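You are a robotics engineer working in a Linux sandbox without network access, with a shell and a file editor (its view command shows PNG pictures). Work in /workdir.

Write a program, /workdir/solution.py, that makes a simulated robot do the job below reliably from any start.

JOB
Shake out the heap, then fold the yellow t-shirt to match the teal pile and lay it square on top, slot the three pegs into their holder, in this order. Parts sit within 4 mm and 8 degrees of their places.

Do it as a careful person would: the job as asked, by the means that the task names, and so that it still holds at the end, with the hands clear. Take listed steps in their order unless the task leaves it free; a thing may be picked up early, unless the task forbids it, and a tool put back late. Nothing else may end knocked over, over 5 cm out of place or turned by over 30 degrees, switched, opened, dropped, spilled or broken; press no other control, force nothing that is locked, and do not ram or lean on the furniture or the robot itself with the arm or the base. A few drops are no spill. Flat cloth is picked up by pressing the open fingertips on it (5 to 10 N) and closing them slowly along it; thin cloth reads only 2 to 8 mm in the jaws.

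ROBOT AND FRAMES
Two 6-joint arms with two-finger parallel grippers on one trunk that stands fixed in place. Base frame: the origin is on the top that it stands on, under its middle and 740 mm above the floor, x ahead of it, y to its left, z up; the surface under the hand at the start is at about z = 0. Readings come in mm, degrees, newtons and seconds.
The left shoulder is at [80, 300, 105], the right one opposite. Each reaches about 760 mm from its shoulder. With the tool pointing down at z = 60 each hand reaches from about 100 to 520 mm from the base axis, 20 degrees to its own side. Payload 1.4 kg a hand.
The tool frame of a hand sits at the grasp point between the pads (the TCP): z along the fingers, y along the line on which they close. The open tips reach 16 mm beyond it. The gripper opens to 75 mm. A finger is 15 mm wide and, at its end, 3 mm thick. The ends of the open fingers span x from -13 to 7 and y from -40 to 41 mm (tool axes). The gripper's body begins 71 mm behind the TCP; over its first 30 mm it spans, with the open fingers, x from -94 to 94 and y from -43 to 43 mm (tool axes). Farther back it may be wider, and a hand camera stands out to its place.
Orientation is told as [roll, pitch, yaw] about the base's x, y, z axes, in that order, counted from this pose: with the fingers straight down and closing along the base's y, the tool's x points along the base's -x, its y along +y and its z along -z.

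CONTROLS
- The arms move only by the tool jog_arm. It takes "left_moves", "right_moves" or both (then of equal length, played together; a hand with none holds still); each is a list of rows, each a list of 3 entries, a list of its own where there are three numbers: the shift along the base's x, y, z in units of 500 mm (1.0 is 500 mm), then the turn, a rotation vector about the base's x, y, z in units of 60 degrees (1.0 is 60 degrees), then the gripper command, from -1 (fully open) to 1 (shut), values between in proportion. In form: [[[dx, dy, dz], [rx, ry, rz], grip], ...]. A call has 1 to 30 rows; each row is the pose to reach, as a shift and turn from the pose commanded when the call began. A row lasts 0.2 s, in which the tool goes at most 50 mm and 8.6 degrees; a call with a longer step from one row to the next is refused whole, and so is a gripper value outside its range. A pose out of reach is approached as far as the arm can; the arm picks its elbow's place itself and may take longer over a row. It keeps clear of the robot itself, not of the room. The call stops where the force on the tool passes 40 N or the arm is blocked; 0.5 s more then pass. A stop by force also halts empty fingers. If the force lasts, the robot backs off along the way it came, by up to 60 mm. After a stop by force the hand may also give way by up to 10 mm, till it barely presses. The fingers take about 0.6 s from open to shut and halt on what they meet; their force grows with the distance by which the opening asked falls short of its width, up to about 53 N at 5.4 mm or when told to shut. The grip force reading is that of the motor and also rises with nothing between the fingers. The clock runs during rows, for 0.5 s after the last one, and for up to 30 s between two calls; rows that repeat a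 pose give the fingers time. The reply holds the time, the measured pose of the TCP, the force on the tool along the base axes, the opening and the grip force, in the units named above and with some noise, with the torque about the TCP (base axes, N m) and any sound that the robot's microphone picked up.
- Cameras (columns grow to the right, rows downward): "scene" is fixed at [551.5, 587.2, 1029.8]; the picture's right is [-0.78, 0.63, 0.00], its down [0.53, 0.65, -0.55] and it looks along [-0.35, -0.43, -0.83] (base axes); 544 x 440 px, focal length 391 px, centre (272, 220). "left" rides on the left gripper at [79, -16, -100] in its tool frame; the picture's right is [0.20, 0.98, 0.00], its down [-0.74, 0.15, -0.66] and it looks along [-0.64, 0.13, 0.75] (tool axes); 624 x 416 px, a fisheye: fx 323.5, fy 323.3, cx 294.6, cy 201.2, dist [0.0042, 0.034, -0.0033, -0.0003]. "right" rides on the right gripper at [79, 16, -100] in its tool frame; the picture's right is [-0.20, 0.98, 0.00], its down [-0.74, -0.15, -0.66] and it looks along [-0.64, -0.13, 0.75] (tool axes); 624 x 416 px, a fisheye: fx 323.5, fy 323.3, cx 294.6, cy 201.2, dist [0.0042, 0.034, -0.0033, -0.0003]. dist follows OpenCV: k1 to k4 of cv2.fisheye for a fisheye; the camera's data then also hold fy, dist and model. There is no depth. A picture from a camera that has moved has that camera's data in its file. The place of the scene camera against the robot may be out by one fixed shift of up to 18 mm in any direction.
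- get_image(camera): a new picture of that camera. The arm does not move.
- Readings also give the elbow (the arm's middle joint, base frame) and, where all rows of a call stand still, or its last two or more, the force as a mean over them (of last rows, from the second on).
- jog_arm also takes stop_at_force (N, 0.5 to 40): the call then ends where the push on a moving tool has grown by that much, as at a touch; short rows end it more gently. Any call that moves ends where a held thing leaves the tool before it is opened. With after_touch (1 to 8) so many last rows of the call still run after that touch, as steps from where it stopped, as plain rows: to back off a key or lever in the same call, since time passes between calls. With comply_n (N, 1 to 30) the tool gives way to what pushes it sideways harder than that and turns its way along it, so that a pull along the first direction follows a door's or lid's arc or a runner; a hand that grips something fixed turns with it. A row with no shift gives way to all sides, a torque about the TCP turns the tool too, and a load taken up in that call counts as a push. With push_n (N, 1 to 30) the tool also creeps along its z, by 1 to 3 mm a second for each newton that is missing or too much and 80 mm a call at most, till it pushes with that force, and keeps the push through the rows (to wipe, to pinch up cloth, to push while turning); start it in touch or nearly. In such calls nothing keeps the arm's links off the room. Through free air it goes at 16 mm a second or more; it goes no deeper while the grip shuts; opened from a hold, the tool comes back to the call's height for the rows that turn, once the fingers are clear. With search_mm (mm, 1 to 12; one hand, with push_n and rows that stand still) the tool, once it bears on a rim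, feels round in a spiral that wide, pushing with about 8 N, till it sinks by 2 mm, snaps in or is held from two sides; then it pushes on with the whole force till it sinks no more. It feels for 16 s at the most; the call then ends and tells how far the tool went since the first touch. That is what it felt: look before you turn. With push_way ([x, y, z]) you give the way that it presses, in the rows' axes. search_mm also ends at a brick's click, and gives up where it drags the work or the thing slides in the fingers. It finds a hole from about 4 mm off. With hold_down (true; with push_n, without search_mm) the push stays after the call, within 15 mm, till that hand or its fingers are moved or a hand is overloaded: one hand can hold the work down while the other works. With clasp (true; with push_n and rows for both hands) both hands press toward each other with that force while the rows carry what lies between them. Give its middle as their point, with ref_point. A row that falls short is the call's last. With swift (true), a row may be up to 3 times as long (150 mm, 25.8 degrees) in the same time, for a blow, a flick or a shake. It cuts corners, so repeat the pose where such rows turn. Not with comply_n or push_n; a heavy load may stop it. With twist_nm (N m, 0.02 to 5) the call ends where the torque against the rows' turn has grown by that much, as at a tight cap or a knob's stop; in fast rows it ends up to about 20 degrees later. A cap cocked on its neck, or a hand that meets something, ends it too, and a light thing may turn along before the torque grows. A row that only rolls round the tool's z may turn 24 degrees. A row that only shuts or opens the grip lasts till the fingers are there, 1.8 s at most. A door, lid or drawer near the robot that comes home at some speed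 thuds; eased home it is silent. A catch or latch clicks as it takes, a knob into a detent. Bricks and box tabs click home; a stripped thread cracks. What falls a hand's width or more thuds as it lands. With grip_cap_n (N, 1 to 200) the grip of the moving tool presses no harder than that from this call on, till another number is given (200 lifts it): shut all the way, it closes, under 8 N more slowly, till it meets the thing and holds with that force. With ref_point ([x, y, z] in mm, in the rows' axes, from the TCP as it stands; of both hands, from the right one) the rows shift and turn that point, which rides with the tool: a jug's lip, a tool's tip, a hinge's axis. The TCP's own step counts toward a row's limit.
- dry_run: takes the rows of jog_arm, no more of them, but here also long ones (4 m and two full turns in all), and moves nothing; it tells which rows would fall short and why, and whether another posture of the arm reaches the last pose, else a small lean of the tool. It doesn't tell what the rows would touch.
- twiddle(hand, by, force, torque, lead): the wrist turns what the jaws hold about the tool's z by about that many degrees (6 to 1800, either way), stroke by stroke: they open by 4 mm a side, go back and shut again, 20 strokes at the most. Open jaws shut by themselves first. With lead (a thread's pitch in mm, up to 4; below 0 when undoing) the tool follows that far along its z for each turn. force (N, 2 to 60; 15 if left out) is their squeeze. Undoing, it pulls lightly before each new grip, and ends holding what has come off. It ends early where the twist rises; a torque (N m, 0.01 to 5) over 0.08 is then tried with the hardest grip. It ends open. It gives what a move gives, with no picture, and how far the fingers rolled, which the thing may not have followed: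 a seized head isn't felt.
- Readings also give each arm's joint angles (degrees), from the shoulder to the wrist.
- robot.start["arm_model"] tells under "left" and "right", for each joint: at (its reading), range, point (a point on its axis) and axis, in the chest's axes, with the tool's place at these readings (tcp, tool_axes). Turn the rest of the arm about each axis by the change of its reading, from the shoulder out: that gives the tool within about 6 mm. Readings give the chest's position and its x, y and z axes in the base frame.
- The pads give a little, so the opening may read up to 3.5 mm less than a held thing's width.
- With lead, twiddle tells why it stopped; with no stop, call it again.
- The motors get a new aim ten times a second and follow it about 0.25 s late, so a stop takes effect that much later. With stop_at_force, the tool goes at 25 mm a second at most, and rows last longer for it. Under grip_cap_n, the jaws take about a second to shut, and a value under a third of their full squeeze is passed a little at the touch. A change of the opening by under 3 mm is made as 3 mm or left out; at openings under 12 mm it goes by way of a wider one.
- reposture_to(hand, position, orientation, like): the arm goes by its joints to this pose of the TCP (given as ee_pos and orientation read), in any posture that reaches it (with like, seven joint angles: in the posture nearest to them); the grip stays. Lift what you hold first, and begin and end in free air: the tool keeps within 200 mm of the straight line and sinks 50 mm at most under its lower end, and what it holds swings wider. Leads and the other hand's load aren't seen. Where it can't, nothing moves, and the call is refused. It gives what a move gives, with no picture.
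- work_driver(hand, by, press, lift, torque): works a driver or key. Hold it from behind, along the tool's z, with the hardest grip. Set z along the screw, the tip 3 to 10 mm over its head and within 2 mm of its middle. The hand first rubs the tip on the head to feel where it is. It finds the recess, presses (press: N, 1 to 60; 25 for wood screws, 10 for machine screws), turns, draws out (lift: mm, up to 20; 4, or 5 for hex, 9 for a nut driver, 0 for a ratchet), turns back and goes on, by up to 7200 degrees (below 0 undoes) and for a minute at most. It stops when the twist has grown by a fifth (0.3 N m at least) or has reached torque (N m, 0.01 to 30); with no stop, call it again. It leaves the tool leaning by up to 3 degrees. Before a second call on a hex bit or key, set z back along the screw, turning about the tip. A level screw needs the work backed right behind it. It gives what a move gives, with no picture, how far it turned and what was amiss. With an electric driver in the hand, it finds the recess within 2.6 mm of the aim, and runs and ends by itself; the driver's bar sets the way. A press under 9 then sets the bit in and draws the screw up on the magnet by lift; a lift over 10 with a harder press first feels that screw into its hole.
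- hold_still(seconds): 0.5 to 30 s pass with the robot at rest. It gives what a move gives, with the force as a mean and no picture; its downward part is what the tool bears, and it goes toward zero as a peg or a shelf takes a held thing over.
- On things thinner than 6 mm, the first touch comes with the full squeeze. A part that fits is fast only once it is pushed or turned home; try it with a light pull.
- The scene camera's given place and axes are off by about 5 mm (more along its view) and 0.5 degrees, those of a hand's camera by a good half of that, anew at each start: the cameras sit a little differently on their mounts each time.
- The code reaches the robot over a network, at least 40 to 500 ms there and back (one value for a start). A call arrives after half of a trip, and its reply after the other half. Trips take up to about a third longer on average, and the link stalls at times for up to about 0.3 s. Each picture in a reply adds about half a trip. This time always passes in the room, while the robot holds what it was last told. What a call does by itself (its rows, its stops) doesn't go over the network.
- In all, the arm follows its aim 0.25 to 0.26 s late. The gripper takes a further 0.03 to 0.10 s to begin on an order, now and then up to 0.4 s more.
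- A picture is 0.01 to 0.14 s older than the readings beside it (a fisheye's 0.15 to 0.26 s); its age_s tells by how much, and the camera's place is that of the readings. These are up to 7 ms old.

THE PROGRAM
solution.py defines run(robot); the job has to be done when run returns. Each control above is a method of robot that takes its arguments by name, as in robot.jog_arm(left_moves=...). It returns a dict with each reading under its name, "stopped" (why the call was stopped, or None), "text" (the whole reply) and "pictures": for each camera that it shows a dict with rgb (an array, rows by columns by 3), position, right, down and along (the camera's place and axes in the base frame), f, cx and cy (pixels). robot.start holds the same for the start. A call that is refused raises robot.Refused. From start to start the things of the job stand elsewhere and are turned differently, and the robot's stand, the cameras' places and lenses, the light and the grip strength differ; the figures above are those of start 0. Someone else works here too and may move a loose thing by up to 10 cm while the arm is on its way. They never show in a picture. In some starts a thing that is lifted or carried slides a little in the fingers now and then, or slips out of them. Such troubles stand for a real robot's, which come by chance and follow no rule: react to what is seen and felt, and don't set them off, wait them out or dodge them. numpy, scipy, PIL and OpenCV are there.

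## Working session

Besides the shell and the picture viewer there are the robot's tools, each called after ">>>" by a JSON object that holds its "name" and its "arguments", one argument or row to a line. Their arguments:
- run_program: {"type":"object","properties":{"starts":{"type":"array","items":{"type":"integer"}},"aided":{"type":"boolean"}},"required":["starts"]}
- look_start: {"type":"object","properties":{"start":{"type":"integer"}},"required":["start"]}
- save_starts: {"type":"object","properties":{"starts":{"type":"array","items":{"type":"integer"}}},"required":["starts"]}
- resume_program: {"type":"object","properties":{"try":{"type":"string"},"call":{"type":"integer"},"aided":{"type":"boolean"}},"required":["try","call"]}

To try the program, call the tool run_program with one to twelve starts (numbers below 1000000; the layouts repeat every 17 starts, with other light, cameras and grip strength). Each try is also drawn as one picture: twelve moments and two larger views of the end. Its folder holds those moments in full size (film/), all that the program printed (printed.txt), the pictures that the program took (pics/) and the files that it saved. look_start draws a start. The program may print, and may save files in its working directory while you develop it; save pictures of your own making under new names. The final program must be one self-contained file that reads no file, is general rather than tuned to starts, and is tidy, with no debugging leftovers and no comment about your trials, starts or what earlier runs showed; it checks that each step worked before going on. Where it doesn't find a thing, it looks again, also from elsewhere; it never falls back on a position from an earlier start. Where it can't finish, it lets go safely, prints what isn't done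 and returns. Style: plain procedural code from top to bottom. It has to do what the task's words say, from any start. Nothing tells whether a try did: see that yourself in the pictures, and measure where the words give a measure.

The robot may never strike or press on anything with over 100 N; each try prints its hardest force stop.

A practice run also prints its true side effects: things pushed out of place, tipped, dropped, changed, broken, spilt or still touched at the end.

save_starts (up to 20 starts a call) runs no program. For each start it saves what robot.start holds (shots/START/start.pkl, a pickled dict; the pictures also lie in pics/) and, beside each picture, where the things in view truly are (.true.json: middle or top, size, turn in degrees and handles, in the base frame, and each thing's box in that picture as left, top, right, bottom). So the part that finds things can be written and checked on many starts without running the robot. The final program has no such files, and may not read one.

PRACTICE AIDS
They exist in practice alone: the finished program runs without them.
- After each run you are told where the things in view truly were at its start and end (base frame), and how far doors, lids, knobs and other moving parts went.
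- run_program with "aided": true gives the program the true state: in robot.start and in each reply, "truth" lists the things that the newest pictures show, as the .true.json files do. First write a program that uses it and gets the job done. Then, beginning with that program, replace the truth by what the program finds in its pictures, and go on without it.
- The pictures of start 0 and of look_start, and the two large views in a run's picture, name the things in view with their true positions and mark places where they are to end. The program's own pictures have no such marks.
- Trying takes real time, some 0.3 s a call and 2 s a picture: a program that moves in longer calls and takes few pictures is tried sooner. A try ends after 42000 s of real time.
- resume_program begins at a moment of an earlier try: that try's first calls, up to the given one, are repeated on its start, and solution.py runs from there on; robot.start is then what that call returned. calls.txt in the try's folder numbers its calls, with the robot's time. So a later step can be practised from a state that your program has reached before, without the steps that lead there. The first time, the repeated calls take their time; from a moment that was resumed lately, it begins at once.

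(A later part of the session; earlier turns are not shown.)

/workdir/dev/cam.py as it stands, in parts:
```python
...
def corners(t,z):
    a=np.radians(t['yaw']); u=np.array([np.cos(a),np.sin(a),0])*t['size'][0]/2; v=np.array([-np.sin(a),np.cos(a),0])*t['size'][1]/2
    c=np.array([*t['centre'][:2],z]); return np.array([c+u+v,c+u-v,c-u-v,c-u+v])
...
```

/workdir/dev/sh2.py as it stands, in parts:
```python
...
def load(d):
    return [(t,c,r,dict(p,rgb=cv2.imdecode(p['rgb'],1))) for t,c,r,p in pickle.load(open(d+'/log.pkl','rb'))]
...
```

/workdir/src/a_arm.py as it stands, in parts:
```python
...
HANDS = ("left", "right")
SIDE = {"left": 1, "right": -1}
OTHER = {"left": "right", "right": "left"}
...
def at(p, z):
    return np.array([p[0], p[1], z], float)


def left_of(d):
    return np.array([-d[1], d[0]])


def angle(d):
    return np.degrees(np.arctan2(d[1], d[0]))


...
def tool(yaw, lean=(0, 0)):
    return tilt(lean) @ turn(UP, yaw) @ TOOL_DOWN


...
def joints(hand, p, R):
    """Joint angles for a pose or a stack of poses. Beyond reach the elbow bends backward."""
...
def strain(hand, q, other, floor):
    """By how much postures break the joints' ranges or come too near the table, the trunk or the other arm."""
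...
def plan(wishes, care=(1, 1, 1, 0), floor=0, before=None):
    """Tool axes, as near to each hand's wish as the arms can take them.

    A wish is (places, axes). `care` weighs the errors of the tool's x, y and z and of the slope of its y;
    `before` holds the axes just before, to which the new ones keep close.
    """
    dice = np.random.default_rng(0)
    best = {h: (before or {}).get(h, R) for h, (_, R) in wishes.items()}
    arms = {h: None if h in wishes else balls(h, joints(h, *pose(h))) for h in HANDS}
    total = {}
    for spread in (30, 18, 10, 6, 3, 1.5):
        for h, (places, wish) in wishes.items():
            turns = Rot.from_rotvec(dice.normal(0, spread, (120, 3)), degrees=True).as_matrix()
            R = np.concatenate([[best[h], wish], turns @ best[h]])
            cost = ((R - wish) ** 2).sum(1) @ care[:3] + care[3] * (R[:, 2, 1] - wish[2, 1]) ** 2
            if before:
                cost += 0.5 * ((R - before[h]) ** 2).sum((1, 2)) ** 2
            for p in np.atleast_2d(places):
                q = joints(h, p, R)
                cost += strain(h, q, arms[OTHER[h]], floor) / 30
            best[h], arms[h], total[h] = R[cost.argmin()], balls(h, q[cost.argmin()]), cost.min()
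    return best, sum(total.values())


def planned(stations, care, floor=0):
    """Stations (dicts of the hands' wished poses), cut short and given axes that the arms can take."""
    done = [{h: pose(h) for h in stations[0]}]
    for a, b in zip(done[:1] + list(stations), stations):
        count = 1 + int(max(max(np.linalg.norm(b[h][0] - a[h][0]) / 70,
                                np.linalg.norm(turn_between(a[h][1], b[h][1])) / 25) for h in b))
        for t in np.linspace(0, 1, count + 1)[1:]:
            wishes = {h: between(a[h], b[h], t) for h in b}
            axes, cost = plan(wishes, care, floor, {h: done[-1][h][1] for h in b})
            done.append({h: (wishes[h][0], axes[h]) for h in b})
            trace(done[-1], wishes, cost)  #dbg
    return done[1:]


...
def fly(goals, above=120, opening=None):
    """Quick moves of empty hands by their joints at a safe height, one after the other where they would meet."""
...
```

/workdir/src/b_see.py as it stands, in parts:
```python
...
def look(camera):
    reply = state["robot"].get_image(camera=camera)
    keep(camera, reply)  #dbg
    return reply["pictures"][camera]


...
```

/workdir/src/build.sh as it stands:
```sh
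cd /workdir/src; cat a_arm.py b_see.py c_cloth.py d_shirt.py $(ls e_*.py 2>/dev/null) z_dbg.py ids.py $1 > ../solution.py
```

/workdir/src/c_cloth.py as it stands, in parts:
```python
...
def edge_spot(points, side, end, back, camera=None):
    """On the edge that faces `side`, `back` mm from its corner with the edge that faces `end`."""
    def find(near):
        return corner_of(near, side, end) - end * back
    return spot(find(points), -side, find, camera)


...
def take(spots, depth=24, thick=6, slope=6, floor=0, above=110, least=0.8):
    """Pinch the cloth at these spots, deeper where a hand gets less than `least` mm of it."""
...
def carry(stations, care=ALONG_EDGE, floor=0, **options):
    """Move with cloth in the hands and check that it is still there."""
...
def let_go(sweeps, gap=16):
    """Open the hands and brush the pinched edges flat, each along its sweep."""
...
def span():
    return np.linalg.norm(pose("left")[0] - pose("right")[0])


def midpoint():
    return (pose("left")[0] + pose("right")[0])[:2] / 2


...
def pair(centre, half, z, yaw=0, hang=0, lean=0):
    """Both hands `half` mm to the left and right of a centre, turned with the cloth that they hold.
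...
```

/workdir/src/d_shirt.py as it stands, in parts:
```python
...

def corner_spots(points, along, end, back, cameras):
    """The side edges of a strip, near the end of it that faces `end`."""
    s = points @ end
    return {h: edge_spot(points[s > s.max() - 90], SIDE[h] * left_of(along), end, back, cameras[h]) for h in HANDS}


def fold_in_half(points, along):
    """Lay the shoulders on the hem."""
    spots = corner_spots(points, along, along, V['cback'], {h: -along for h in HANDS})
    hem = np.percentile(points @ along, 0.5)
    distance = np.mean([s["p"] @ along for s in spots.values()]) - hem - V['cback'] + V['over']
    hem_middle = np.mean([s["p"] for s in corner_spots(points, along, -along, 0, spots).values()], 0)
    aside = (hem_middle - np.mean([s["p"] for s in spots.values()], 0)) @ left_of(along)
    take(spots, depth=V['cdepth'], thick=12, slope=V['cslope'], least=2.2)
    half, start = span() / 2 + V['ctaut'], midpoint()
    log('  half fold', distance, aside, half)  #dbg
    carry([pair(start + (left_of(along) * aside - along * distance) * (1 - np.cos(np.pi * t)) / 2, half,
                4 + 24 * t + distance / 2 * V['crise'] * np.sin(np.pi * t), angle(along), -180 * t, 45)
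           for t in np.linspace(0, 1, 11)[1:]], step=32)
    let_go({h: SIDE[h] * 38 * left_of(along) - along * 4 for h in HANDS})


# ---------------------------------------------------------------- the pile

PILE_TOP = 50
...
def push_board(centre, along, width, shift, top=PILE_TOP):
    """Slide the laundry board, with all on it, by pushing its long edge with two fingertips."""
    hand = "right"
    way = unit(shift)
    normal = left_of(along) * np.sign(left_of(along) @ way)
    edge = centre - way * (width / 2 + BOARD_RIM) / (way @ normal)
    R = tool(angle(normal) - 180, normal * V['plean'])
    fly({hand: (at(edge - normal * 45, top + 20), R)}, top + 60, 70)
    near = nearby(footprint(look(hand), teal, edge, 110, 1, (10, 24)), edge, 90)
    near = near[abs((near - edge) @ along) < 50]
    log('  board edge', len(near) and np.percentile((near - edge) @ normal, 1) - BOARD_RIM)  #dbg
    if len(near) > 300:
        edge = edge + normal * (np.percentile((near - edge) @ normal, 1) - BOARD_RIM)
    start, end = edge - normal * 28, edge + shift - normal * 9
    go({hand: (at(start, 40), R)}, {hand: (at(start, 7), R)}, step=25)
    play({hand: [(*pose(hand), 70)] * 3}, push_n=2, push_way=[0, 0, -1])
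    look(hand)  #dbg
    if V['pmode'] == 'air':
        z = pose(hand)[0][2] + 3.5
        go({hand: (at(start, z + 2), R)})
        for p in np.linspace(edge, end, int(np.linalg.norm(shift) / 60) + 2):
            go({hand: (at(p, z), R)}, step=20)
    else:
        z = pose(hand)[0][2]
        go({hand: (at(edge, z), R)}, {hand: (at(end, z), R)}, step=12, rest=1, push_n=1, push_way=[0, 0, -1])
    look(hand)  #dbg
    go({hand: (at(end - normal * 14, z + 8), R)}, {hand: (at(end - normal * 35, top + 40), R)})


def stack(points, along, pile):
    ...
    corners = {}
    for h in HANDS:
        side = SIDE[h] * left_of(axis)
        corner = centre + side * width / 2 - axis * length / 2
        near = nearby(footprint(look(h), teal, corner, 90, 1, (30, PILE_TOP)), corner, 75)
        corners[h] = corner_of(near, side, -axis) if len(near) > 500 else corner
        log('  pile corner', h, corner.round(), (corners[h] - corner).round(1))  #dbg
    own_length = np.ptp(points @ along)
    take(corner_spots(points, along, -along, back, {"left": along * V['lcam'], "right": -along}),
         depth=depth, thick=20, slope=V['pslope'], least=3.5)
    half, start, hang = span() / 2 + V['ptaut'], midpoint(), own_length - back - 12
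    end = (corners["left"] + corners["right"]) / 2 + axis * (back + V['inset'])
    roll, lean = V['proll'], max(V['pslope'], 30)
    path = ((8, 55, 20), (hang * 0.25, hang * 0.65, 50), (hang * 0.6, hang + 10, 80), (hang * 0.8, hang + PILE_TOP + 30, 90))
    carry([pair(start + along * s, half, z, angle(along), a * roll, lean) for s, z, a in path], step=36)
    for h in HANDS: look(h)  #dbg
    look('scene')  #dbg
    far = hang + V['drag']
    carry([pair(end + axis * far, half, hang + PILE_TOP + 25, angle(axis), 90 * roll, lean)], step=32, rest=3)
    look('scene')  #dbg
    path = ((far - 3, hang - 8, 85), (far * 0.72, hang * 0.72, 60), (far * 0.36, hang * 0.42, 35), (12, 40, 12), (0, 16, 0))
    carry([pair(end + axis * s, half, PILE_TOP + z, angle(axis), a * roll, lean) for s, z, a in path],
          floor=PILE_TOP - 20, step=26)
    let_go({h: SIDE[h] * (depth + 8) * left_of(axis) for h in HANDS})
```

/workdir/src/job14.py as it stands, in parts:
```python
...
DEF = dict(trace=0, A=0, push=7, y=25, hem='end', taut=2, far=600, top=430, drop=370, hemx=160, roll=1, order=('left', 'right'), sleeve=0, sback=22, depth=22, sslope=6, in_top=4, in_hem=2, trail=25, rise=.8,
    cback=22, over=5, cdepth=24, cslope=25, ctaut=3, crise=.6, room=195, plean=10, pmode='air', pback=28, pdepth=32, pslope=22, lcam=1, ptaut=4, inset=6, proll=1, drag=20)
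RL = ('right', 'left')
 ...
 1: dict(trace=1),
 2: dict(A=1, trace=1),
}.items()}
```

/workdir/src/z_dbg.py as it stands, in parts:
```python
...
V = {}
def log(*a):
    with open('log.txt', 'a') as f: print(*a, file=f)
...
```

```bash
cd /workdir; cat src/fake.py; cat dev/sh2.py; cat dev/mont.py
```

```text
import pickle, json, numpy as np, sys, os, cv2, time
from scipy.spatial.transform import Rotation as Rot
sys.path.insert(0,'/workdir/dev'); import cam
class Refused(Exception): pass
def sym(pts,x0,y0): return np.array([(x0+s,y0+t) for t,s in pts]+[(x0+s,y0-t) for t,s in pts[::-1]],float)
FLAT=[(160,0),(160,262),(205,258),(242,338),(135,395),(55,428),(0,410)]
def rect(c,yaw,l,w):
    u=np.array([np.cos(np.radians(yaw)),np.sin(np.radians(yaw))]); v=np.array([-u[1],u[0]])
    return np.array([np.array(c[:2])+u*a*l/2+v*b*w/2 for a,b in((1,1),(1,-1),(-1,-1),(-1,1))])
class Fake:
    Refused=Refused
    def __init__(s,i,ns):
        s.ns=ns; s.start=pickle.load(open(f'/workdir/shots/{i}/start.pkl','rb'))
        s.T=s.start['truth']=json.load(open(f'/workdir/shots/{i}/pics/000_scene.true.json'))['things']
        s.r=dict(s.start); s.r['text']=''; s.bad=[]; s.stage=0; s.shut=False; s.gap=[]
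        t=[t for t in s.T if 'teal' in t['name']][0]; s.pile=np.array(t['centre'][:2]); s.yaw=t['yaw']
        s.mount={}
        for h in('left','right'):
            p,R=s.pose(h); c=s.start['pictures'][h]; s.mount[h]={k:R.T@(np.array(c[k])-(p if k=='position' else 0)) for k in('position','right','down','along')}
        s.rays={}
    def pose(s,h): return np.array(s.r[h+'_ee_pos']),Rot.from_euler('xyz',s.r[h+'_orientation'],degrees=True).as_matrix()@np.diag([-1.,1,-1])
    def shirt(s):
        V=s.ns['V']; y=V.get('y',15); k=s.stage
        if k==0: return np.array([t for t in s.T if 'yellow' in t['name']][0]['corners'])[:,:2],0
        if k==1: return sym([(158,0),(158,250),(200,240),(245,315)],240,y),0
        if V.get('A'):
            if k==2: return sym(FLAT,0,0)@np.array([[0,1],[-1,0]])+[335,-45],0
            k-=1
        P=sym(FLAT,V.get('hemx',160),y)
        if k>=3: sg=1 if V.get('order',['left'])[0]=='left' else -1; P[:,1]=y+sg*np.minimum(sg*(P[:,1]-y),92)
        if k>=4: P[:,1]=np.clip(P[:,1],y-92,y+92)
        if k>=5: P[:,0]=np.minimum(P[:,0],370)
        if k>=6: return rect(s.pile,s.yaw,185,225),52
        return P,0
    def jog_arm(s,swift=False,**kw):
        r=dict(s.r); n=0; TIP=s.ns['TIP']; tr={}
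        for h in('left','right'):
            v=kw.get(h+'_moves'); p0,R0=s.pose(h); tr[h]=[(p0+R0@TIP,R0)]*30
            if not v: continue
            assert 1<=len(v)<=30 and n in(0,len(v)); n=len(v); pl,Rl=p0,R0
            for j,(d,w,g) in enumerate(v):
                p=p0+np.array(d)*500; R=Rot.from_rotvec(np.array(w)*60,degrees=True).as_matrix()@R0
                k=3 if swift else 1
                assert np.linalg.norm(p-pl)<=50*k and np.degrees(Rot.from_matrix(R@Rl.T).magnitude())<=8.6*k,(h,p,pl,np.degrees(Rot.from_matrix(R@Rl.T).magnitude()))
                q=s.ns['joints'](h,p+R@TIP,R)
                if (q<[-148,-88,35,-88,-88,-118]).any() or (q>[173,118,175,88,88,118]).any() or min(q[2]-127,q[2]+.35*q[3]-150)>0: s.bad.append((r['time_s'],h,p.round().tolist(),q.round().tolist()))
                if h=='right' and abs(g+.867)<.01 and p[2]<25:
                    d=(p[:2]-s.pile)[1]
                    if abs(d)<116: s.pile=s.pile+[0,d-np.sign(d)*116]
                pl,Rl=p,R; tr[h][j]=(p+R@TIP,R)
            r[h+'_ee_pos']=p.round(2).tolist(); r[h+'_orientation']=Rot.from_matrix(R@np.diag([-1.,1,-1])).as_euler('xyz',degrees=True).round(2).tolist()
            r[h+'_grip_width']=max(3.9,(1-g)*37.5)
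        B=[s.ns['balls'](h,np.array([s.ns['joints'](h,*a) for a in tr[h][:n]])) for h in('left','right')]; RAD=s.ns['RADII']
        g=s.ns['gap'](*B).min(); pole=min((np.linalg.norm(b[...,:2],axis=-1)-RAD).min() for b in B); low=min((b[:,:-1,2]-RAD[:-1]).min() for b in B)
        if g<28 or pole<48 or low<2: s.gap.append((r['time_s'],round(g),round(pole),round(low)))
        shut=min(r['left_grip_width'],r['right_grip_width'])<4
        if s.shut and not shut: s.stage+=1
        s.shut=shut
        r['time_s']=round(r['time_s']+n*.2+.7,1); s.r=r
        return r
    def get_image(s,camera):
        c={k:(np.array(v) if isinstance(v,list) else v) for k,v in s.start['pictures'][camera].items()}
        if camera!='scene':
            p,R=s.pose(camera)
            for k,v in s.mount[camera].items(): c[k]=R@v+(p if k=='position' else 0)
        im=np.zeros_like(c['rgb']); im[:]=(150,105,70); P,z=s.shirt()
        def draw(P,z,col):
            Q=np.concatenate([np.linspace(a,b,30) for a,b in zip(P,np.roll(P,-1,0))])
            cv2.fillPoly(im,[np.clip(cam.project(c,np.c_[Q,np.full(len(Q),z)]),-2e3,2e3).astype(np.int32)],col)
        if z==0:
            for k in(0,6,12,20)[:max(2,s.stage-1)]: draw(P,k,(235,190,60))
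        for k in(8,20,30,40,50): draw(rect(s.pile,s.yaw,189,229),k,(70,160,165))
        if z: draw(P,z+10,(235,190,60))
        c['rgb']=im; s.r=dict(s.r,time_s=round(s.r['time_s']+.4,1))
        return {'pictures':{camera:c},'truth':s.T}
    def hold_still(s,seconds): return s.r
if __name__=='__main__':
    import warnings; warnings.simplefilter('ignore')
    os.makedirs('/tmp/fk',exist_ok=True); os.chdir('/tmp/fk'); os.system('rm -f *.jpg')
    for i in sys.argv[1:]:
        ns={}; exec(compile(open('/workdir/solution.py').read(),'/workdir/solution.py','exec'),ns); t=time.time()
        open('log.txt','w'); f=Fake(int(i),ns); ns['run'](f); print('END',i,f.r['time_s'],'cpu %.0f'%(time.time()-t),'bad',list({b[0]:b for b in f.bad}.values())[:12],'gap',f.gap,flush=True); os.system('grep -E "UNREACH|NO |STOP" log.txt|head -3')
# sh2.py out pattern-of-tags runs...   top views (scene + survey) per run, one row per run
import sys,pickle,cv2,numpy as np,re,os
ns={}; exec(open('/workdir/src/a_arm.py').read()+open('/workdir/src/b_see.py').read(),ns)
def load(d):
    return [(t,c,r,dict(p,rgb=cv2.imdecode(p['rgb'],1))) for t,c,r,p in pickle.load(open(d+'/log.pkl','rb'))]
def tv(p,c=(350,20),half=(250,280),step=2.2,z=5):
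    v=ns['top_view'](p,ns['grid'](np.array(c,float),half,step),z)[::-1,::-1]
    return np.ascontiguousarray(np.clip(v,0,255).astype(np.uint8)[:,:,::-1])
def label(im,s): cv2.putText(im,s,(2,11),0,.38,(0,0,0),3); cv2.putText(im,s,(2,11),0,.38,(255,255,255),1); return im
def tile(rows):
    w=max(sum(i.shape[1] for i in r) for r in rows if r)
    out=[]
    for r in rows:
        if not r: continue
        h=max(i.shape[0] for i in r); x=np.hstack([np.pad(i,((0,h-i.shape[0]),(0,0),(0,0))) for i in r]); out.append(np.pad(x,((0,0),(0,w-x.shape[1]),(0,0))))
    return np.vstack(out)
if __name__=='__main__':
    out,pat=sys.argv[1:3]; step=float(os.environ.get('STEP',2.2)); a,b=map(int,os.environ.get('SL','0,99').split(',')); per=int(os.environ.get('PER',1))
    c=eval(os.environ.get('C','350,20')); half=eval(os.environ.get('H','250,280')); z=float(os.environ.get('Z',5))
    rows=[]
    for d in sys.argv[3:]:
        rows.append([label(tv(p,c,half,step,z),'%s #%d %s'%(d.split('start')[-1],r['n'],t[:14])) for t,cm,r,p in [e for e in load(d) if re.search(pat,e[0]+'_'+e[1])][a:b]])
    rows=[sum(rows[i:i+per],[]) for i in range(0,len(rows),per)]
    cv2.imwrite(out,tile(rows),[1,88])
import sys,glob,os
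from PIL import Image,ImageDraw
# usage: mont.py out cols scale file-or-glob...
out,cols,sc=sys.argv[1],int(sys.argv[2]),float(sys.argv[3])
F=[f for g in sys.argv[4:] for f in sorted(glob.glob(g))]
I=[Image.open(f).convert('RGB') for f in F]
w=int(max(i.width for i in I)*sc); h=int(max(i.height for i in I)*sc)
im=Image.new('RGB',(w*cols,h*((len(I)+cols-1)//cols)))
for k,(f,i) in enumerate(zip(F,I)):
    i=i.resize((int(i.width*sc),int(i.height*sc)),Image.LANCZOS)
    d=ImageDraw.Draw(i); t='/'.join(f.replace('/pics','').split('/')[-2:])[:-4]; d.rectangle((0,0,6*len(t)+4,11),fill=0); d.text((2,0),t,fill=(255,255,255))
    im.paste(i,((k%cols)*w,(k//cols)*h))
im.save(out); print(len(F),im.size)
```

View /workdir/start0/pics/000_scene.png

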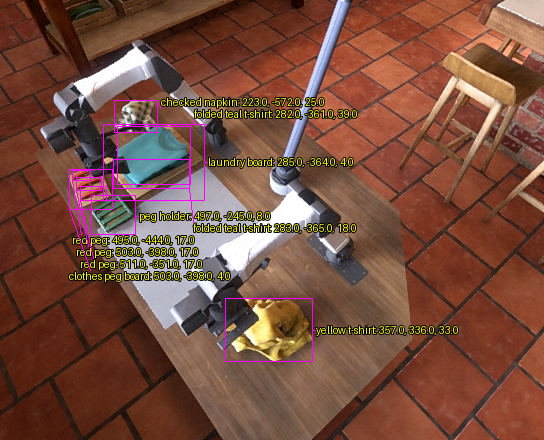

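```bash
cd /workdir; python3 - <<'E'
import json
for i in (1,0):
    T=json.load(open(f'shots/{i}/pics/000_scene.true.json'))
    print(T.keys())
    for t in T['things']: print({k:v for k,v in t.items() if k!='box'})
E
ls runs/012_start1 | head -80; cat runs/012_start1/printed.txt | head -30
```

```text
dict_keys(['time_s', 'things'])
{'name': 'yellow t-shirt', 'centre': [347.0, 174.0, 33.0], 'corners': [[319.0, 286.0, 6.0], [253.0, 192.0, 18.0], [421.0, 75.0, 5.0], [447.0, 125.0, 1.0]], 'top_z': 115.0, 'own_corners': [[412.0, 177.0, 2.0], [357.0, 179.0, 1.0], [319.0, 272.0, 1.0], [404.0, 96.0, 6.0]], 'lies_open': 0.2, 'neck': [265.0, 180.0, 2.0]}
{'name': 'peg holder', 'centre': [500.0, -392.0, 8.0], 'size': [100.0, 96.0, 16.0], 'yaw': 86.0, 'tilt': 0, 'foot_top_z': [0.0, 16.0]}
{'name': 'red peg', 'centre': [501.0, -587.0, 17.0], 'size': [13.0, 76.0, 17.0], 'yaw': 93.0, 'tilt': 0, 'foot_top_z': [8.0, 25.0]}
{'name': 'red peg', 'centre': [498.0, -540.0, 17.0], 'size': [13.0, 76.0, 17.0], 'yaw': 93.0, 'tilt': 0, 'foot_top_z': [8.0, 25.0]}
{'name': 'red peg', 'centre': [496.0, -493.0, 17.0], 'size': [13.0, 76.0, 17.0], 'yaw': 93.0, 'tilt': 0, 'foot_top_z': [8.0, 25.0]}
{'name': 'folded teal t-shirt', 'centre': [275.0, -494.0, 39.0], 'size': [189.0, 229.0, 21.0], 'yaw': 96.0, 'tilt': 0, 'foot_top_z': [29.0, 50.0]}
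{'name': 'folded teal t-shirt', 'centre': [274.0, -501.0, 18.0], 'size': [189.0, 229.0, 21.0], 'yaw': 93.0, 'tilt': 0, 'foot_top_z': [6.0, 30.0]}
{'name': 'laundry board', 'centre': [278.0, -497.0, 4.0], 'size': [220.0, 270.0, 8.0], 'yaw': 95.0, 'tilt': 0, 'foot_top_z': [0.0, 8.0]}
{'name': 'checked napkin', 'centre': [223.0, -722.0, 25.0], 'corners': [[222.0, -648.0, 3.0], [148.0, -725.0, 39.0], [192.0, -816.0, 8.0], [313.0, -754.0, 2.0]], 'top_z': 78.0, 'own_corners': [[254.0, -725.0, 1.0], [195.0, -649.0, 5.0], [148.0, -725.0, 39.0], [313.0, -754.0, 2.0]], 'lies_open': 0.2}
{'name': 'clothes peg board', 'centre': [498.0, -540.0, 4.0], 'size': [150.0, 100.0, 8.0], 'yaw': 93.0, 'tilt': 0, 'foot_top_z': [0.0, 8.0]}
dict_keys(['time_s', 'things'])
{'name': 'yellow t-shirt', 'centre': [357.0, 336.0, 33.0], 'corners': [[283.0, 435.0, 5.0], [257.0, 385.0, 1.0], [385.0, 224.0, 6.0], [451.0, 318.0, 18.0]], 'top_z': 115.0, 'own_corners': [[292.0, 333.0, 2.0], [347.0, 331.0, 1.0], [385.0, 238.0, 1.0], [300.0, 414.0, 6.0]], 'lies_open': 0.2, 'neck': [439.0, 330.0, 2.0]}
{'name': 'peg holder', 'centre': [497.0, -245.0, 8.0], 'size': [100.0, 96.0, 16.0], 'yaw': 90.0, 'tilt': 0, 'foot_top_z': [0.0, 16.0]}
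{'name': 'red peg', 'centre': [495.0, -444.0, 17.0], 'size': [13.0, 76.0, 17.0], 'yaw': 80.0, 'tilt': 0, 'foot_top_z': [8.0, 25.0]}
{'name': 'red peg', 'centre': [503.0, -398.0, 17.0], 'size': [13.0, 76.0, 17.0], 'yaw': 80.0, 'tilt': 0, 'foot_top_z': [8.0, 25.0]}
{'name': 'red peg', 'centre': [511.0, -351.0, 17.0], 'size': [13.0, 76.0, 17.0], 'yaw': 80.0, 'tilt': 0, 'foot_top_z': [8.0, 25.0]}
{'name': 'folded teal t-shirt', 'centre': [282.0, -361.0, 39.0], 'size': [189.0, 229.0, 21.0], 'yaw': 92.0, 'tilt': 0, 'foot_top_z': [29.0, 50.0]}
{'name': 'folded teal t-shirt', 'centre': [283.0, -365.0, 18.0], 'size': [189.0, 229.0, 21.0], 'yaw': 90.0, 'tilt': 0, 'foot_top_z': [6.0, 30.0]}
{'name': 'laundry board', 'centre': [285.0, -364.0, 4.0], 'size': [220.0, 270.0, 8.0], 'yaw': 91.0, 'tilt': 0, 'foot_top_z': [0.0, 8.0]}
{'name': 'clothes peg board', 'centre': [503.0, -398.0, 4.0], 'size': [150.0, 100.0, 8.0], 'yaw': 80.0, 'tilt': 0, 'foot_top_z': [0.0, 8.0]}
{'name': 'checked napkin', 'centre': [223.0, -572.0, 25.0], 'corners': [[222.0, -498.0, 3.0], [148.0, -575.0, 39.0], [192.0, -666.0, 8.0], [313.0, -604.0, 2.0]], 'top_z': 78.0, 'own_corners': [[254.0, -575.0, 1.0], [195.0, -499.0, 5.0], [148.0, -575.0, 39.0], [313.0, -604.0, 2.0]], 'lies_open': 0.2}
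calls.txt
film
film.png
log.pkl
log.txt
pics
printed.txt
solution.py
v002_see_shirt_scene.jpg
v003_see_pile_scene.jpg
v006_survey.look_down_left.jpg
v008_take.pinch_left.jpg
v009_take.pinch_right.jpg
v011_take.pinch_left.jpg
v012_take.pinch_right.jpg
v014_take.pinch_left.jpg
v015_take.pinch_right.jpg
v027_shake_and_lay.let_go_left.jpg
v028_shake_and_lay.let_go_right.jpg
v031_shake_and_lay.let_go_left.jpg
v032_shake_and_lay.let_go_right.jpg
v035_survey.look_down_left.jpg
v037_see_shirt_scene.jpg
v039_drop_collar.take.pinch_left.jpg
v040_drop_collar.take.pinch_right.jpg
v042_drop_collar.take.pinch_left.jpg
v043_drop_collar.take.pinch_right.jpg
v046_drop_collar_scene.jpg
v048_drop_collar.let_go_left.jpg
v049_drop_collar.let_go_right.jpg
v052_drop_collar.let_go_left.jpg
v053_drop_collar.let_go_right.jpg
v056_survey.look_down_left.jpg
v058_see_shirt_scene.jpg
v060_fold_side.take.pinch_left.jpg
v061_fold_side.take.pinch_right.jpg
v063_fold_side.take.pinch_left.jpg
v064_fold_side.take.pinch_right.jpg
v066_fold_side.take.pinch_left.jpg
v067_fold_side.take.pinch_right.jpg
v070_fold_side.let_go_left.jpg
v071_fold_side.let_go_right.jpg
v074_fold_side.let_go_left.jpg
v075_fold_side.let_go_right.jpg
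v077_see_shirt_scene.jpg
v079_fold_side.take.pinch_right.jpg
v080_fold_side.take.pinch_left.jpg
v082_fold_side.take.pinch_right.jpg
v083_fold_side.take.pinch_left.jpg
v086_job_scene.jpg
STOPPED the cloth slipped from the fingers
```

```bash
cd /workdir/src; python3 - <<'E'
import re
s=open('a_arm.py').read()
s=s.replace('''    `before` holds the axes just before, to which the new ones keep close.
    """
    dice = np.random.default_rng(0)
    best = {h: (before or {}).get(h, R) for h, (_, R) in wishes.items()}''','''    `before` holds the poses just before, to whose joint angles the new ones keep close.
    """
    dice = np.random.default_rng(0)
    best = {h: (before or wishes)[h][1] for h in wishes}''')
s=s.replace('''            if before:
                cost += 0.5 * ((R - before[h]) ** 2).sum((1, 2)) ** 2
            for p in np.atleast_2d(places):
                q = joints(h, p, R)
                cost += strain(h, q, arms[OTHER[h]], floor) / 30
''','''            for p in np.atleast_2d(places):
                q = joints(h, p, R)
                cost += strain(h, q, arms[OTHER[h]], floor) / 30 + (np.maximum(0, abs(q[:, 4]) - 55) / 50) ** 2
            if before:
                cost += (((q - joints(h, *before[h])) / 55) ** 4).sum(1)
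''')
s=s.replace("plan(wishes, care, floor, {h: done[-1][h][1] for h in b})","plan(wishes, care, floor, done[-1])")
open('a_arm.py','w').write(s)

s=open('d_shirt.py').read()
s=s.replace('''def corner_spots(points, along, end, back, cameras):
    """The side edges of a strip, near the end of it that faces `end`."""
    s = points @ end
    return {h: edge_spot(points[s > s.max() - 90], SIDE[h] * left_of(along), end, back, cameras[h]) for h in HANDS}
''','''def corner_spots(points, along, end, back, grip='side'):
    """The side edges of a strip, near the end of it that faces `end`."""
    s = points @ end
    if grip == 'end':
        return {h: edge_spot(points[s > s.max() - 90], end, SIDE[h] * left_of(along), back) for h in HANDS}
    return {h: edge_spot(points[s > s.max() - 90], SIDE[h] * left_of(along), end, back, -along) for h in HANDS}
''')
a=s.index('def fold_in_half'); b=s.index('# ---------------------------------------------------------------- the pile')
s=s[:a]+'''def fold_in_half(points, along):
    """Lay the shoulders on the hem."""
    spots = corner_spots(points, along, along, V['cback'], V['cgrip'])
    shoulders, hem = [np.mean([s["p"] for s in corner_spots(points, along, end, 0).values()], 0) for end in (along, -along)]
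    take(spots, depth=V['cdepth'], thick=12, slope=V['cslope'], least=2.2)
    half, start = span() / 2 + V['ctaut'], midpoint()
    inside = V['cback'] if V['cgrip'] == 'side' else V['cdepth'] - 3
    way = hem - shoulders + along * (2 * inside - V['over'])
    log('  half fold', way, half)  #dbg
    carry([pair(start + way * (1 - np.cos(np.pi * t)) / 2, half,
                4 + 24 * t + np.linalg.norm(way) / 2 * V['crise'] * np.sin(np.pi * t), angle(along), -180 * t * V['croll'],
                40 if V['cgrip'] == 'side' else 10 - 35 * t)
           for t in np.linspace(0, 1, 11)[1:]], step=32)
    look('scene')  #dbg
    let_go({h: SIDE[h] * 34 * left_of(along) - along * 4 if V['cgrip'] == 'side' else -along * 32 for h in HANDS})


'''+s[b:]
s=s.replace('''    R = tool(angle(normal) - 180, normal * V['plean'])
    fly({hand: (at(edge - normal * 45, top + 20), R)}, top + 60, 70)
''','''    R = tool(angle(normal) - 180, normal * V['plean'])
    hover = at(edge - normal * 40, top + 10)
    fly({hand: (hover, plan({hand: (hover, R)})[0][hand])}, top + 60, 70)
''')
s=s.replace('''    take(corner_spots(points, along, -along, back, {"left": along * V['lcam'], "right": -along}),
         depth=depth, thick=20, slope=V['pslope'], least=3.5)
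    half, start, hang = span() / 2 + V['ptaut'], midpoint(), own_length - back - 12
    end = (corners["left"] + corners["right"]) / 2 + axis * (back + V['inset'])
    roll, lean = V['proll'], max(V['pslope'], 30)
''','''    take(corner_spots(points, along, -along, back, V['pgrip']), depth=depth, thick=20, slope=V['pslope'], least=3.5)
    inside = back if V['pgrip'] == 'side' else depth - 3
    half, start, hang = span() / 2 + V['ptaut'], midpoint(), own_length - inside - 12
    end = (corners["left"] + corners["right"]) / 2 + axis * (inside + V['inset'])
    roll, lean = V['proll'], max(V['pslope'], 30)
''')
s=s.replace("let_go({h: SIDE[h] * (depth + 8) * left_of(axis) for h in HANDS})","let_go({h: (depth + 8) * (SIDE[h] * left_of(axis) if V['pgrip'] == 'side' else -axis) for h in HANDS})")
open('d_shirt.py','w').write(s)
s=open('fake.py').read()
s=s.replace("p[2]<25:","p[2]<34:")
open('fake.py','w').write(s)
s=open('job14.py').read()
s=s.replace("cback=22,","cgrip='side', croll=1, pgrip='side', cback=22,").replace("lcam=1, ","")
s=s.replace(" 2: dict(A=1, trace=1),"," 2: dict(A=1, trace=1),\n 4: dict(trace=1, cgrip='end', pgrip='end', cslope=6, pslope=12),")
open('job14.py','w').write(s)
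E
cd ..; sh src/build.sh job14.py; python3 src/fake.py 1; grep -E "plan (fold_in_half|stack|push)" /tmp/fk/log.txt | cut -c1-260
```

```text
END 1 232.4 cpu 5 bad [(138.3, 'right', [181.0, -59.0, 46.0], [35.0, -6.0, 144.0, 19.0, 56.0, -22.0]), (141.4, 'left', [172.0, 110.0, 38.0], [-9.0, 13.0, 174.0, -52.0, -80.0, -42.0]), (142.5, 'left', [173.0, 147.0, 87.0], [-16.0, 1.0, 129.0, 68.0, -47.0, 15.0]), (219.7, 'right', [276.0, -263.0, 27.0], [27.0, -1.0, 131.0, 54.0, -9.0, -68.0]), (221.0, 'right', [276.0, -315.0, 27.0], [15.0, -6.0, 136.0, 52.0, -10.0, -81.0]), (222.3, 'right', [276.0, -368.0, 27.0], [1.0, -9.0, 138.0, 50.0, -10.0, -95.0]), (224.0, 'right', [274.0, -349.0, 61.0], [6.0, -12.0, 132.0, 60.0, -10.0, -90.0])] gap [(57.6, 26, 98, 60), (73.8, 68, 46, 59), (77.7, 70, 47, 8), (138.3, 130, 170, -1)]
    plan fold_in_half.take.pinch 0.05 l p[558 112   3] q[-13  52  59  49 -21 -17] x[-1.  -0.1 -0.2] z[ 0.2 -0.4 -0.9] s0 ex0 r p[560 -68   3] q[17 53 56 47 18 25] x[-1.   0.1 -0.2] z[ 0.3  0.4 -0.9] s0 ex0
    plan fold_in_half.carry.planned 0.01 l p[551  93  23] q[-12  48  64  44 -31 -16] x[-1.  -0.  -0.3] z[ 0.2 -0.6 -0.8] s0 ex0 r p[551 -43  23] q[17 51 59 43 28 22] x[-1.   0.  -0.3] z[ 0.2  0.6 -0.8] s0 ex1
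    plan fold_in_half.carry.planned 0.02 l p[547  94  42] q[ -8  47  68  40 -44 -11] x[-1.   0.  -0.3] z[ 0.2 -0.7 -0.6] s0 ex0 r p[547 -45  42] q[14 48 66 35 43 18] x[-1.   0.  -0.3] z[ 0.2  0.7 -0.6] s0 ex0
    plan fold_in_half.carry.planned 0.07 l p[520  94  76] q[ -7  37  82  29 -56   0] x[-0.8  0.1 -0.5] z[ 0.2 -0.9 -0.5] s0 ex7 r p[520 -45  76] q[12 39 81 23 55  8] x[-0.9 -0.1 -0.5] z[ 0.2  0.9 -0.5] s0 ex8
    plan fold_in_half.carry.planned 0.15 l p[477  94 104] q[ -7  23 101  17 -59   9] x[-0.7  0.2 -0.7] z[ 0.2 -0.9 -0.4] s0 ex11 r p[477 -45 104] q[13 26 99 10 58 -2] x[-0.7 -0.2 -0.7] z[ 0.2  0.9 -0.4] s0 ex11
    plan fold_in_half.carry.planned 0.21 l p[424  94 123] q[ -8   7 121   3 -61  19] x[-0.4  0.2 -0.9] z[ 0.2 -0.9 -0.3] s0 ex13 r p[424 -45 123] q[ 15  11 118  -3  60 -13] x[-0.4 -0.2 -0.9] z[ 0.2  0.9 -0.3] s0 ex13
    plan fold_in_half.carry.planned 0.22 l p[365  94 131] q[ -9  -9 139 -10 -63  27] x[-0.1  0.2 -1. ] z[ 0.2 -0.9 -0.2] s0 ex14 r p[365 -45 131] q[ 18  -3 136 -17  61 -23] x[-0.  -0.2 -1. ] z[ 0.2  1.  -0.2] s0 ex13
    plan fold_in_half.carry.planned 0.28 l p[306  94 127] q[ -8 -17 156 -27 -73  32] x[ 0.2  0.1 -1. ] z[ 0.1 -1.  -0.1] s0 ex11 r p[306 -45 127] q[ 21 -15 153 -30  61 -33] x[ 0.3 -0.2 -0.9] z[ 0.1  1.  -0.2] s0 ex11
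    plan fold_in_half.carry.planned 1.09 l p[253  94 114] q[ -7 -12 168 -59 -83  10] x[ 0.1  0.  -1. ] z[-0. -1. -0.] s2 ex32 r p[253 -44 114] q[ 22 -12 165 -53  72 -37] x[ 0.5 -0.  -0.9] z[-0.1  1.  -0.1] s0 ex8
    plan fold_in_half.carry.planned 5.17 l p[210  94  91] q[ -8  -1 170 -64 -85 -35] x[-0.8  0.1 -0.7] z[-0. -1. -0.] s8 ex103 r p[210 -44  91] q[ 23  -8 165 -50  78 -13] x[-0.  -0.1 -1. ] z[-0.2  1.  -0.1] s2 ex57
    plan fold_in_half.carry.planned 9.43 l p[183  94  61] q[ -9  16 171 -65 -86 -56] x[-1.   0.1 -0. ] z[-0.1 -1.  -0. ] s17 ex159 r p[183 -44  61] q[ 25   0 159 -27  76  13] x[-0.8 -0.3 -0.6] z[-0.2  1.  -0.2] s12 ex122
    plan fold_in_half.carry.planned 13.95 l p[174  94  28] q[ -9  18 174 -57 -80 -42] x[-1.   0.  -0.1] z[-0.  -1.  -0.1] s145 ex175 r p[174 -44  28] q[ 44  -8 140  26  41 -27] x[-0.3 -0.7 -0.6] z[-0.2  0.7 -0.7] s7 ex106
    plan fold_in_half.let_go.planned 17.11 l p[170 128  40] q[-26 -14 140  48 -34  -5] x[-0.9  0.4 -0.1] z[-0.2 -0.5 -0.8] s115 ex19 r p[170 -78  35] q[ 41  -2 130  48  39 -39] x[-0.2 -0.9 -0.5] z[-0.4  0.5 -0.8] s0 ex12
    plan fold_in_half.let_go.planned 1.30 l p[169 139  91] q[-14   8 124  78 -51  24] x[-0.9  0.5  0.2] z[-0.5 -0.7 -0.6] s1 ex30 r p[169 -89  86] q[ 38 -11 126  58  41 -40] x[-0.3 -0.8 -0.5] z[-0.3  0.6 -0.7] s0 ex7
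    plan stack.take.pinch 0.04 l p[188 118   3] q[-29   9 129  50 -27 -21] x[-0.9  0.2  0.3] z[-0.3 -0.3 -0.9] s0 ex0 r p[188 -71   3] q[ 41   1 133  37  21  39] x[-1.  -0.1  0.1] z[-0.1  0.4 -0.9] s0 ex0
    plan stack.carry.planned 0.01 l p[192  87  29] q[-28   6 130  47 -37 -28] x[-0.9  0.1  0.3] z[-0.3 -0.5 -0.8] s0 ex1 r p[192 -38  29] q[ 39   2 132  33  33  45] x[-1.  -0.   0.2] z[-0.2  0.5 -0.8] s0 ex1
    plan stack.carry.planned 0.04 l p[196  89  55] q[-25   4 128  52 -42 -27] x[-0.9  0.1  0.4] z[-0.3 -0.6 -0.7] s0 ex3 r p[196 -40  55] q[ 31   0 135  31  46  46] x[-0.9  0.   0.3] z[-0.2  0.7 -0.7] s0 ex1
    plan stack.carry.planned 0.04 l p[214  89  85] q[-16   9 125  58 -55 -27] x[-0.8 -0.   0.6] z[-0.4 -0.8 -0.6] s0 ex1 r p[214 -40  85] q[ 25   5 131  37  57  50] x[-0.8  0.1  0.6] z[-0.3  0.8 -0.5] s0 ex3
    plan stack.carry.planned 0.12 l p[232  89 114] q[-13  16 118  71 -61 -27] x[-0.7 -0.1  0.7] z[-0.4 -0.8 -0.4] s0 ex5 r p[232 -40 114] q[ 22   9 124  47  63  53] x[-0.7  0.1  0.7] z[-0.3  0.8 -0.5] s0 ex8
    plan stack.carry.planned 0.22 l p[263  89 150] q[-10  19 109  83 -63 -33] x[-0.5 -0.2  0.9] z[-0.4 -0.8 -0.4] s0 ex10 r p[263 -40 150] q[ 19  12 115  59  66  60] x[-0.5  0.2  0.8] z[-0.3  0.9 -0.4] s0 ex12
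    plan stack.carry.planned 0.40 l p[294  89 186] q[ -7  16 109  83 -70 -51] x[-0.2 -0.2  0.9] z[-0.3 -0.9 -0.3] s0 ex15 r p[294 -40 186] q[ 16  16 105  71  70  68] x[-0.3  0.3  0.9] z[-0.3  0.9 -0.3] s0 ex16
    plan stack.carry.planned 0.43 l p[311  89 221] q[ -6  12 104  83 -71 -65] x[-0.2 -0.3  0.9] z[-0.2 -0.9 -0.3] s0 ex17 r p[311 -40 221] q[15 17 97 79 71 72] x[-0.2  0.3  0.9] z[-0.3  0.9 -0.3] s0 ex17
    plan stack.carry.planned 0.47 l p[329  89 256] q[ -5   9 100  83 -73 -77] x[-0.1 -0.3  1. ] z[-0.1 -0.9 -0.3] s0 ex17 r p[329 -40 256] q[14 15 91 81 71 82] x[-0.1  0.3  0.9] z[-0.3  0.9 -0.3] s0 ex19
    plan stack.carry.planned 0.18 l p[339  31 255] q[-16  15  87  78 -65 -91] x[-0.1 -0.4  0.9] z[-0.2 -0.9 -0.4] s0 ex11 r p[341 -97 255] q[ 4  9 94 83 64 81] x[-0.1  0.4  0.9] z[-0.1  0.9 -0.4] s0 ex11
    plan stack.carry.planned 0.26 l p[348 -26 254] q[ -24   20   81   67  -65 -104] x[-0.1 -0.4  0.9] z[-0.3 -0.9 -0.4] s0 ex14 r p[ 354 -155  254] q[ -8   5 100  82  66  77] x[-0.   0.4  0.9] z[ 0.1  0.9 -0.4] s0 ex13
    plan stack.carry.planned 0.35 l p[358 -84 253] q[ -30   26   75   55  -65 -113] x[-0.2 -0.3  0.9] z[-0.3 -0.9 -0.4] s0 ex17 r p[ 366 -213  253] q[-19   3 103  83  68  76] x[0.  0.4 0.9] z[ 0.2  0.9 -0.4] s0 ex15
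    plan stack.carry.planned 0.51 l p[ 368 -142  252] q[ -35   40   56   55  -68 -113] x[-0.3 -0.2  0.9] z[-0.4 -0.9 -0.3] s0 ex18 r p[ 379 -270  252] q[-30   4 103  83  69  75] x[0.1 0.3 0.9] z[ 0.4  0.8 -0.4] s0 ex18
    plan stack.carry.planned 0.77 l p[ 378 -200  251] q[ -40   46   48   39  -61 -113] x[-0.5 -0.1  0.8] z[-0.3 -0.9 -0.3] s0 ex33 r p[ 391 -328  251] q[-39   8 102  83  72  75] x[0.2 0.3 1. ] z[ 0.5  0.8 -0.3] s0 ex18
    plan stack.carry.planned 0.24 l p[ 376 -200  235] q[ -40   47   50   40  -61 -113] x[-0.5 -0.2  0.9] z[-0.3 -0.9 -0.3] s0 ex13 r p[ 390 -328  235] q[-38   9 101  83  67  72] x[0.1 0.4 0.9] z[ 0.5  0.8 -0.4] s0 ex15
    plan stack.carry.planned 0.63 l p[ 375 -200  218] q[ -40   50   48   43  -64 -113] x[-0.4 -0.2  0.9] z[-0.4 -0.9 -0.3] s0 ex23 r p[ 388 -328  218] q[-39  13 103  83  70  64] x[0.1 0.3 0.9] z[ 0.5  0.8 -0.3] s0 ex22
    plan stack.carry.planned 0.60 l p[ 349 -203  197] q[ -42   47   56   41  -62 -113] x[-0.4 -0.2  0.9] z[-0.4 -0.8 -0.4] s0 ex12 r p[ 362 -331  197] q[-43  12 110  83  70  49] x[-0.   0.4  0.9] z[ 0.5  0.8 -0.3] s0 ex28
    plan stack.carry.planned 0.69 l p[ 323 -205  177] q[ -44   41   70   28  -59 -109] x[-0.5 -0.2  0.8] z[-0.4 -0.8 -0.4] s0 ex7 r p[ 336 -333  177] q[-47  12 116  83  69  31] x[-0.2  0.5  0.9] z[ 0.6  0.8 -0.3] s0 ex36
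    plan stack.carry.planned 0.77 l p[ 288 -209  150] q[ -48   37   81   18  -55 -103] x[-0.7 -0.1  0.7] z[-0.3 -0.8 -0.4] s0 ex1 r p[ 301 -337  150] q[-51  10 118  83  61  13] x[-0.4  0.6  0.7] z[ 0.5  0.7 -0.4] s0 ex45
    plan stack.carry.planned 0.69 l p[ 253 -213  124] q[-53  32  93   9 -46 -97] x[-0.8 -0.1  0.6] z[-0.3 -0.8 -0.5] s0 ex0 r p[ 266 -341  124] q[-41   4 110  83  37 -10] x[-0.8  0.5  0.2] z[ 0.2  0.6 -0.8] s0 ex43
    plan stack.carry.planned 0.24 l p[ 224 -216  107] q[-58  28 100   5 -35 -92] x[-0.9 -0.1  0.4] z[-0.2 -0.8 -0.5] s0 ex1 r p[ 237 -344  107] q[-27  -1 110  83  18 -23] x[-1.   0.1  0.1] z[-0.   0.4 -0.9] s0 ex21
    plan stack.carry.planned 0.06 l p[ 195 -219   90] q[-64  26  99  11 -24 -84] x[-1.  -0.1  0.2] z[-0.1 -0.8 -0.7] s0 ex1 r p[ 208 -347   90] q[-27  -1 115  83  15 -32] x[-1.  -0.1  0.1] z[-0.1  0.4 -0.9] s0 ex6
    plan stack.carry.planned 0.01 l p[ 183 -220   66] q[-69  28  92  22 -11 -78] x[-1.  -0.1  0. ] z[ 0.  -0.6 -0.8] s0 ex1 r p[ 196 -348   66] q[-34  -3 123  78  20 -42] x[-1.  -0.1  0. ] z[-0.1  0.4 -0.9] s0 ex1
    plan stack.let_go.planned 0.00 l p[ 179 -180   75] q[-67  20 101  22 -11 -77] x[-1.  -0.1  0. ] z[ 0.  -0.6 -0.8] s0 ex0 r p[ 200 -388   74] q[-41   3 115  82  17 -49] x[-1.  -0.1  0. ] z[-0.1  0.4 -0.9] s0 ex0
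    plan stack.let_go.planned 0.18 l p[ 177 -168  126] q[-67  15  97  31 -12 -77] x[-1.  -0.1  0. ] z[ 0.  -0.6 -0.8] s0 ex0 r p[ 202 -400  125] q[-42 -12 112  84  15 -45] x[-1.  -0.  -0.1] z[ 0.1  0.2 -1. ] s0 ex10
```

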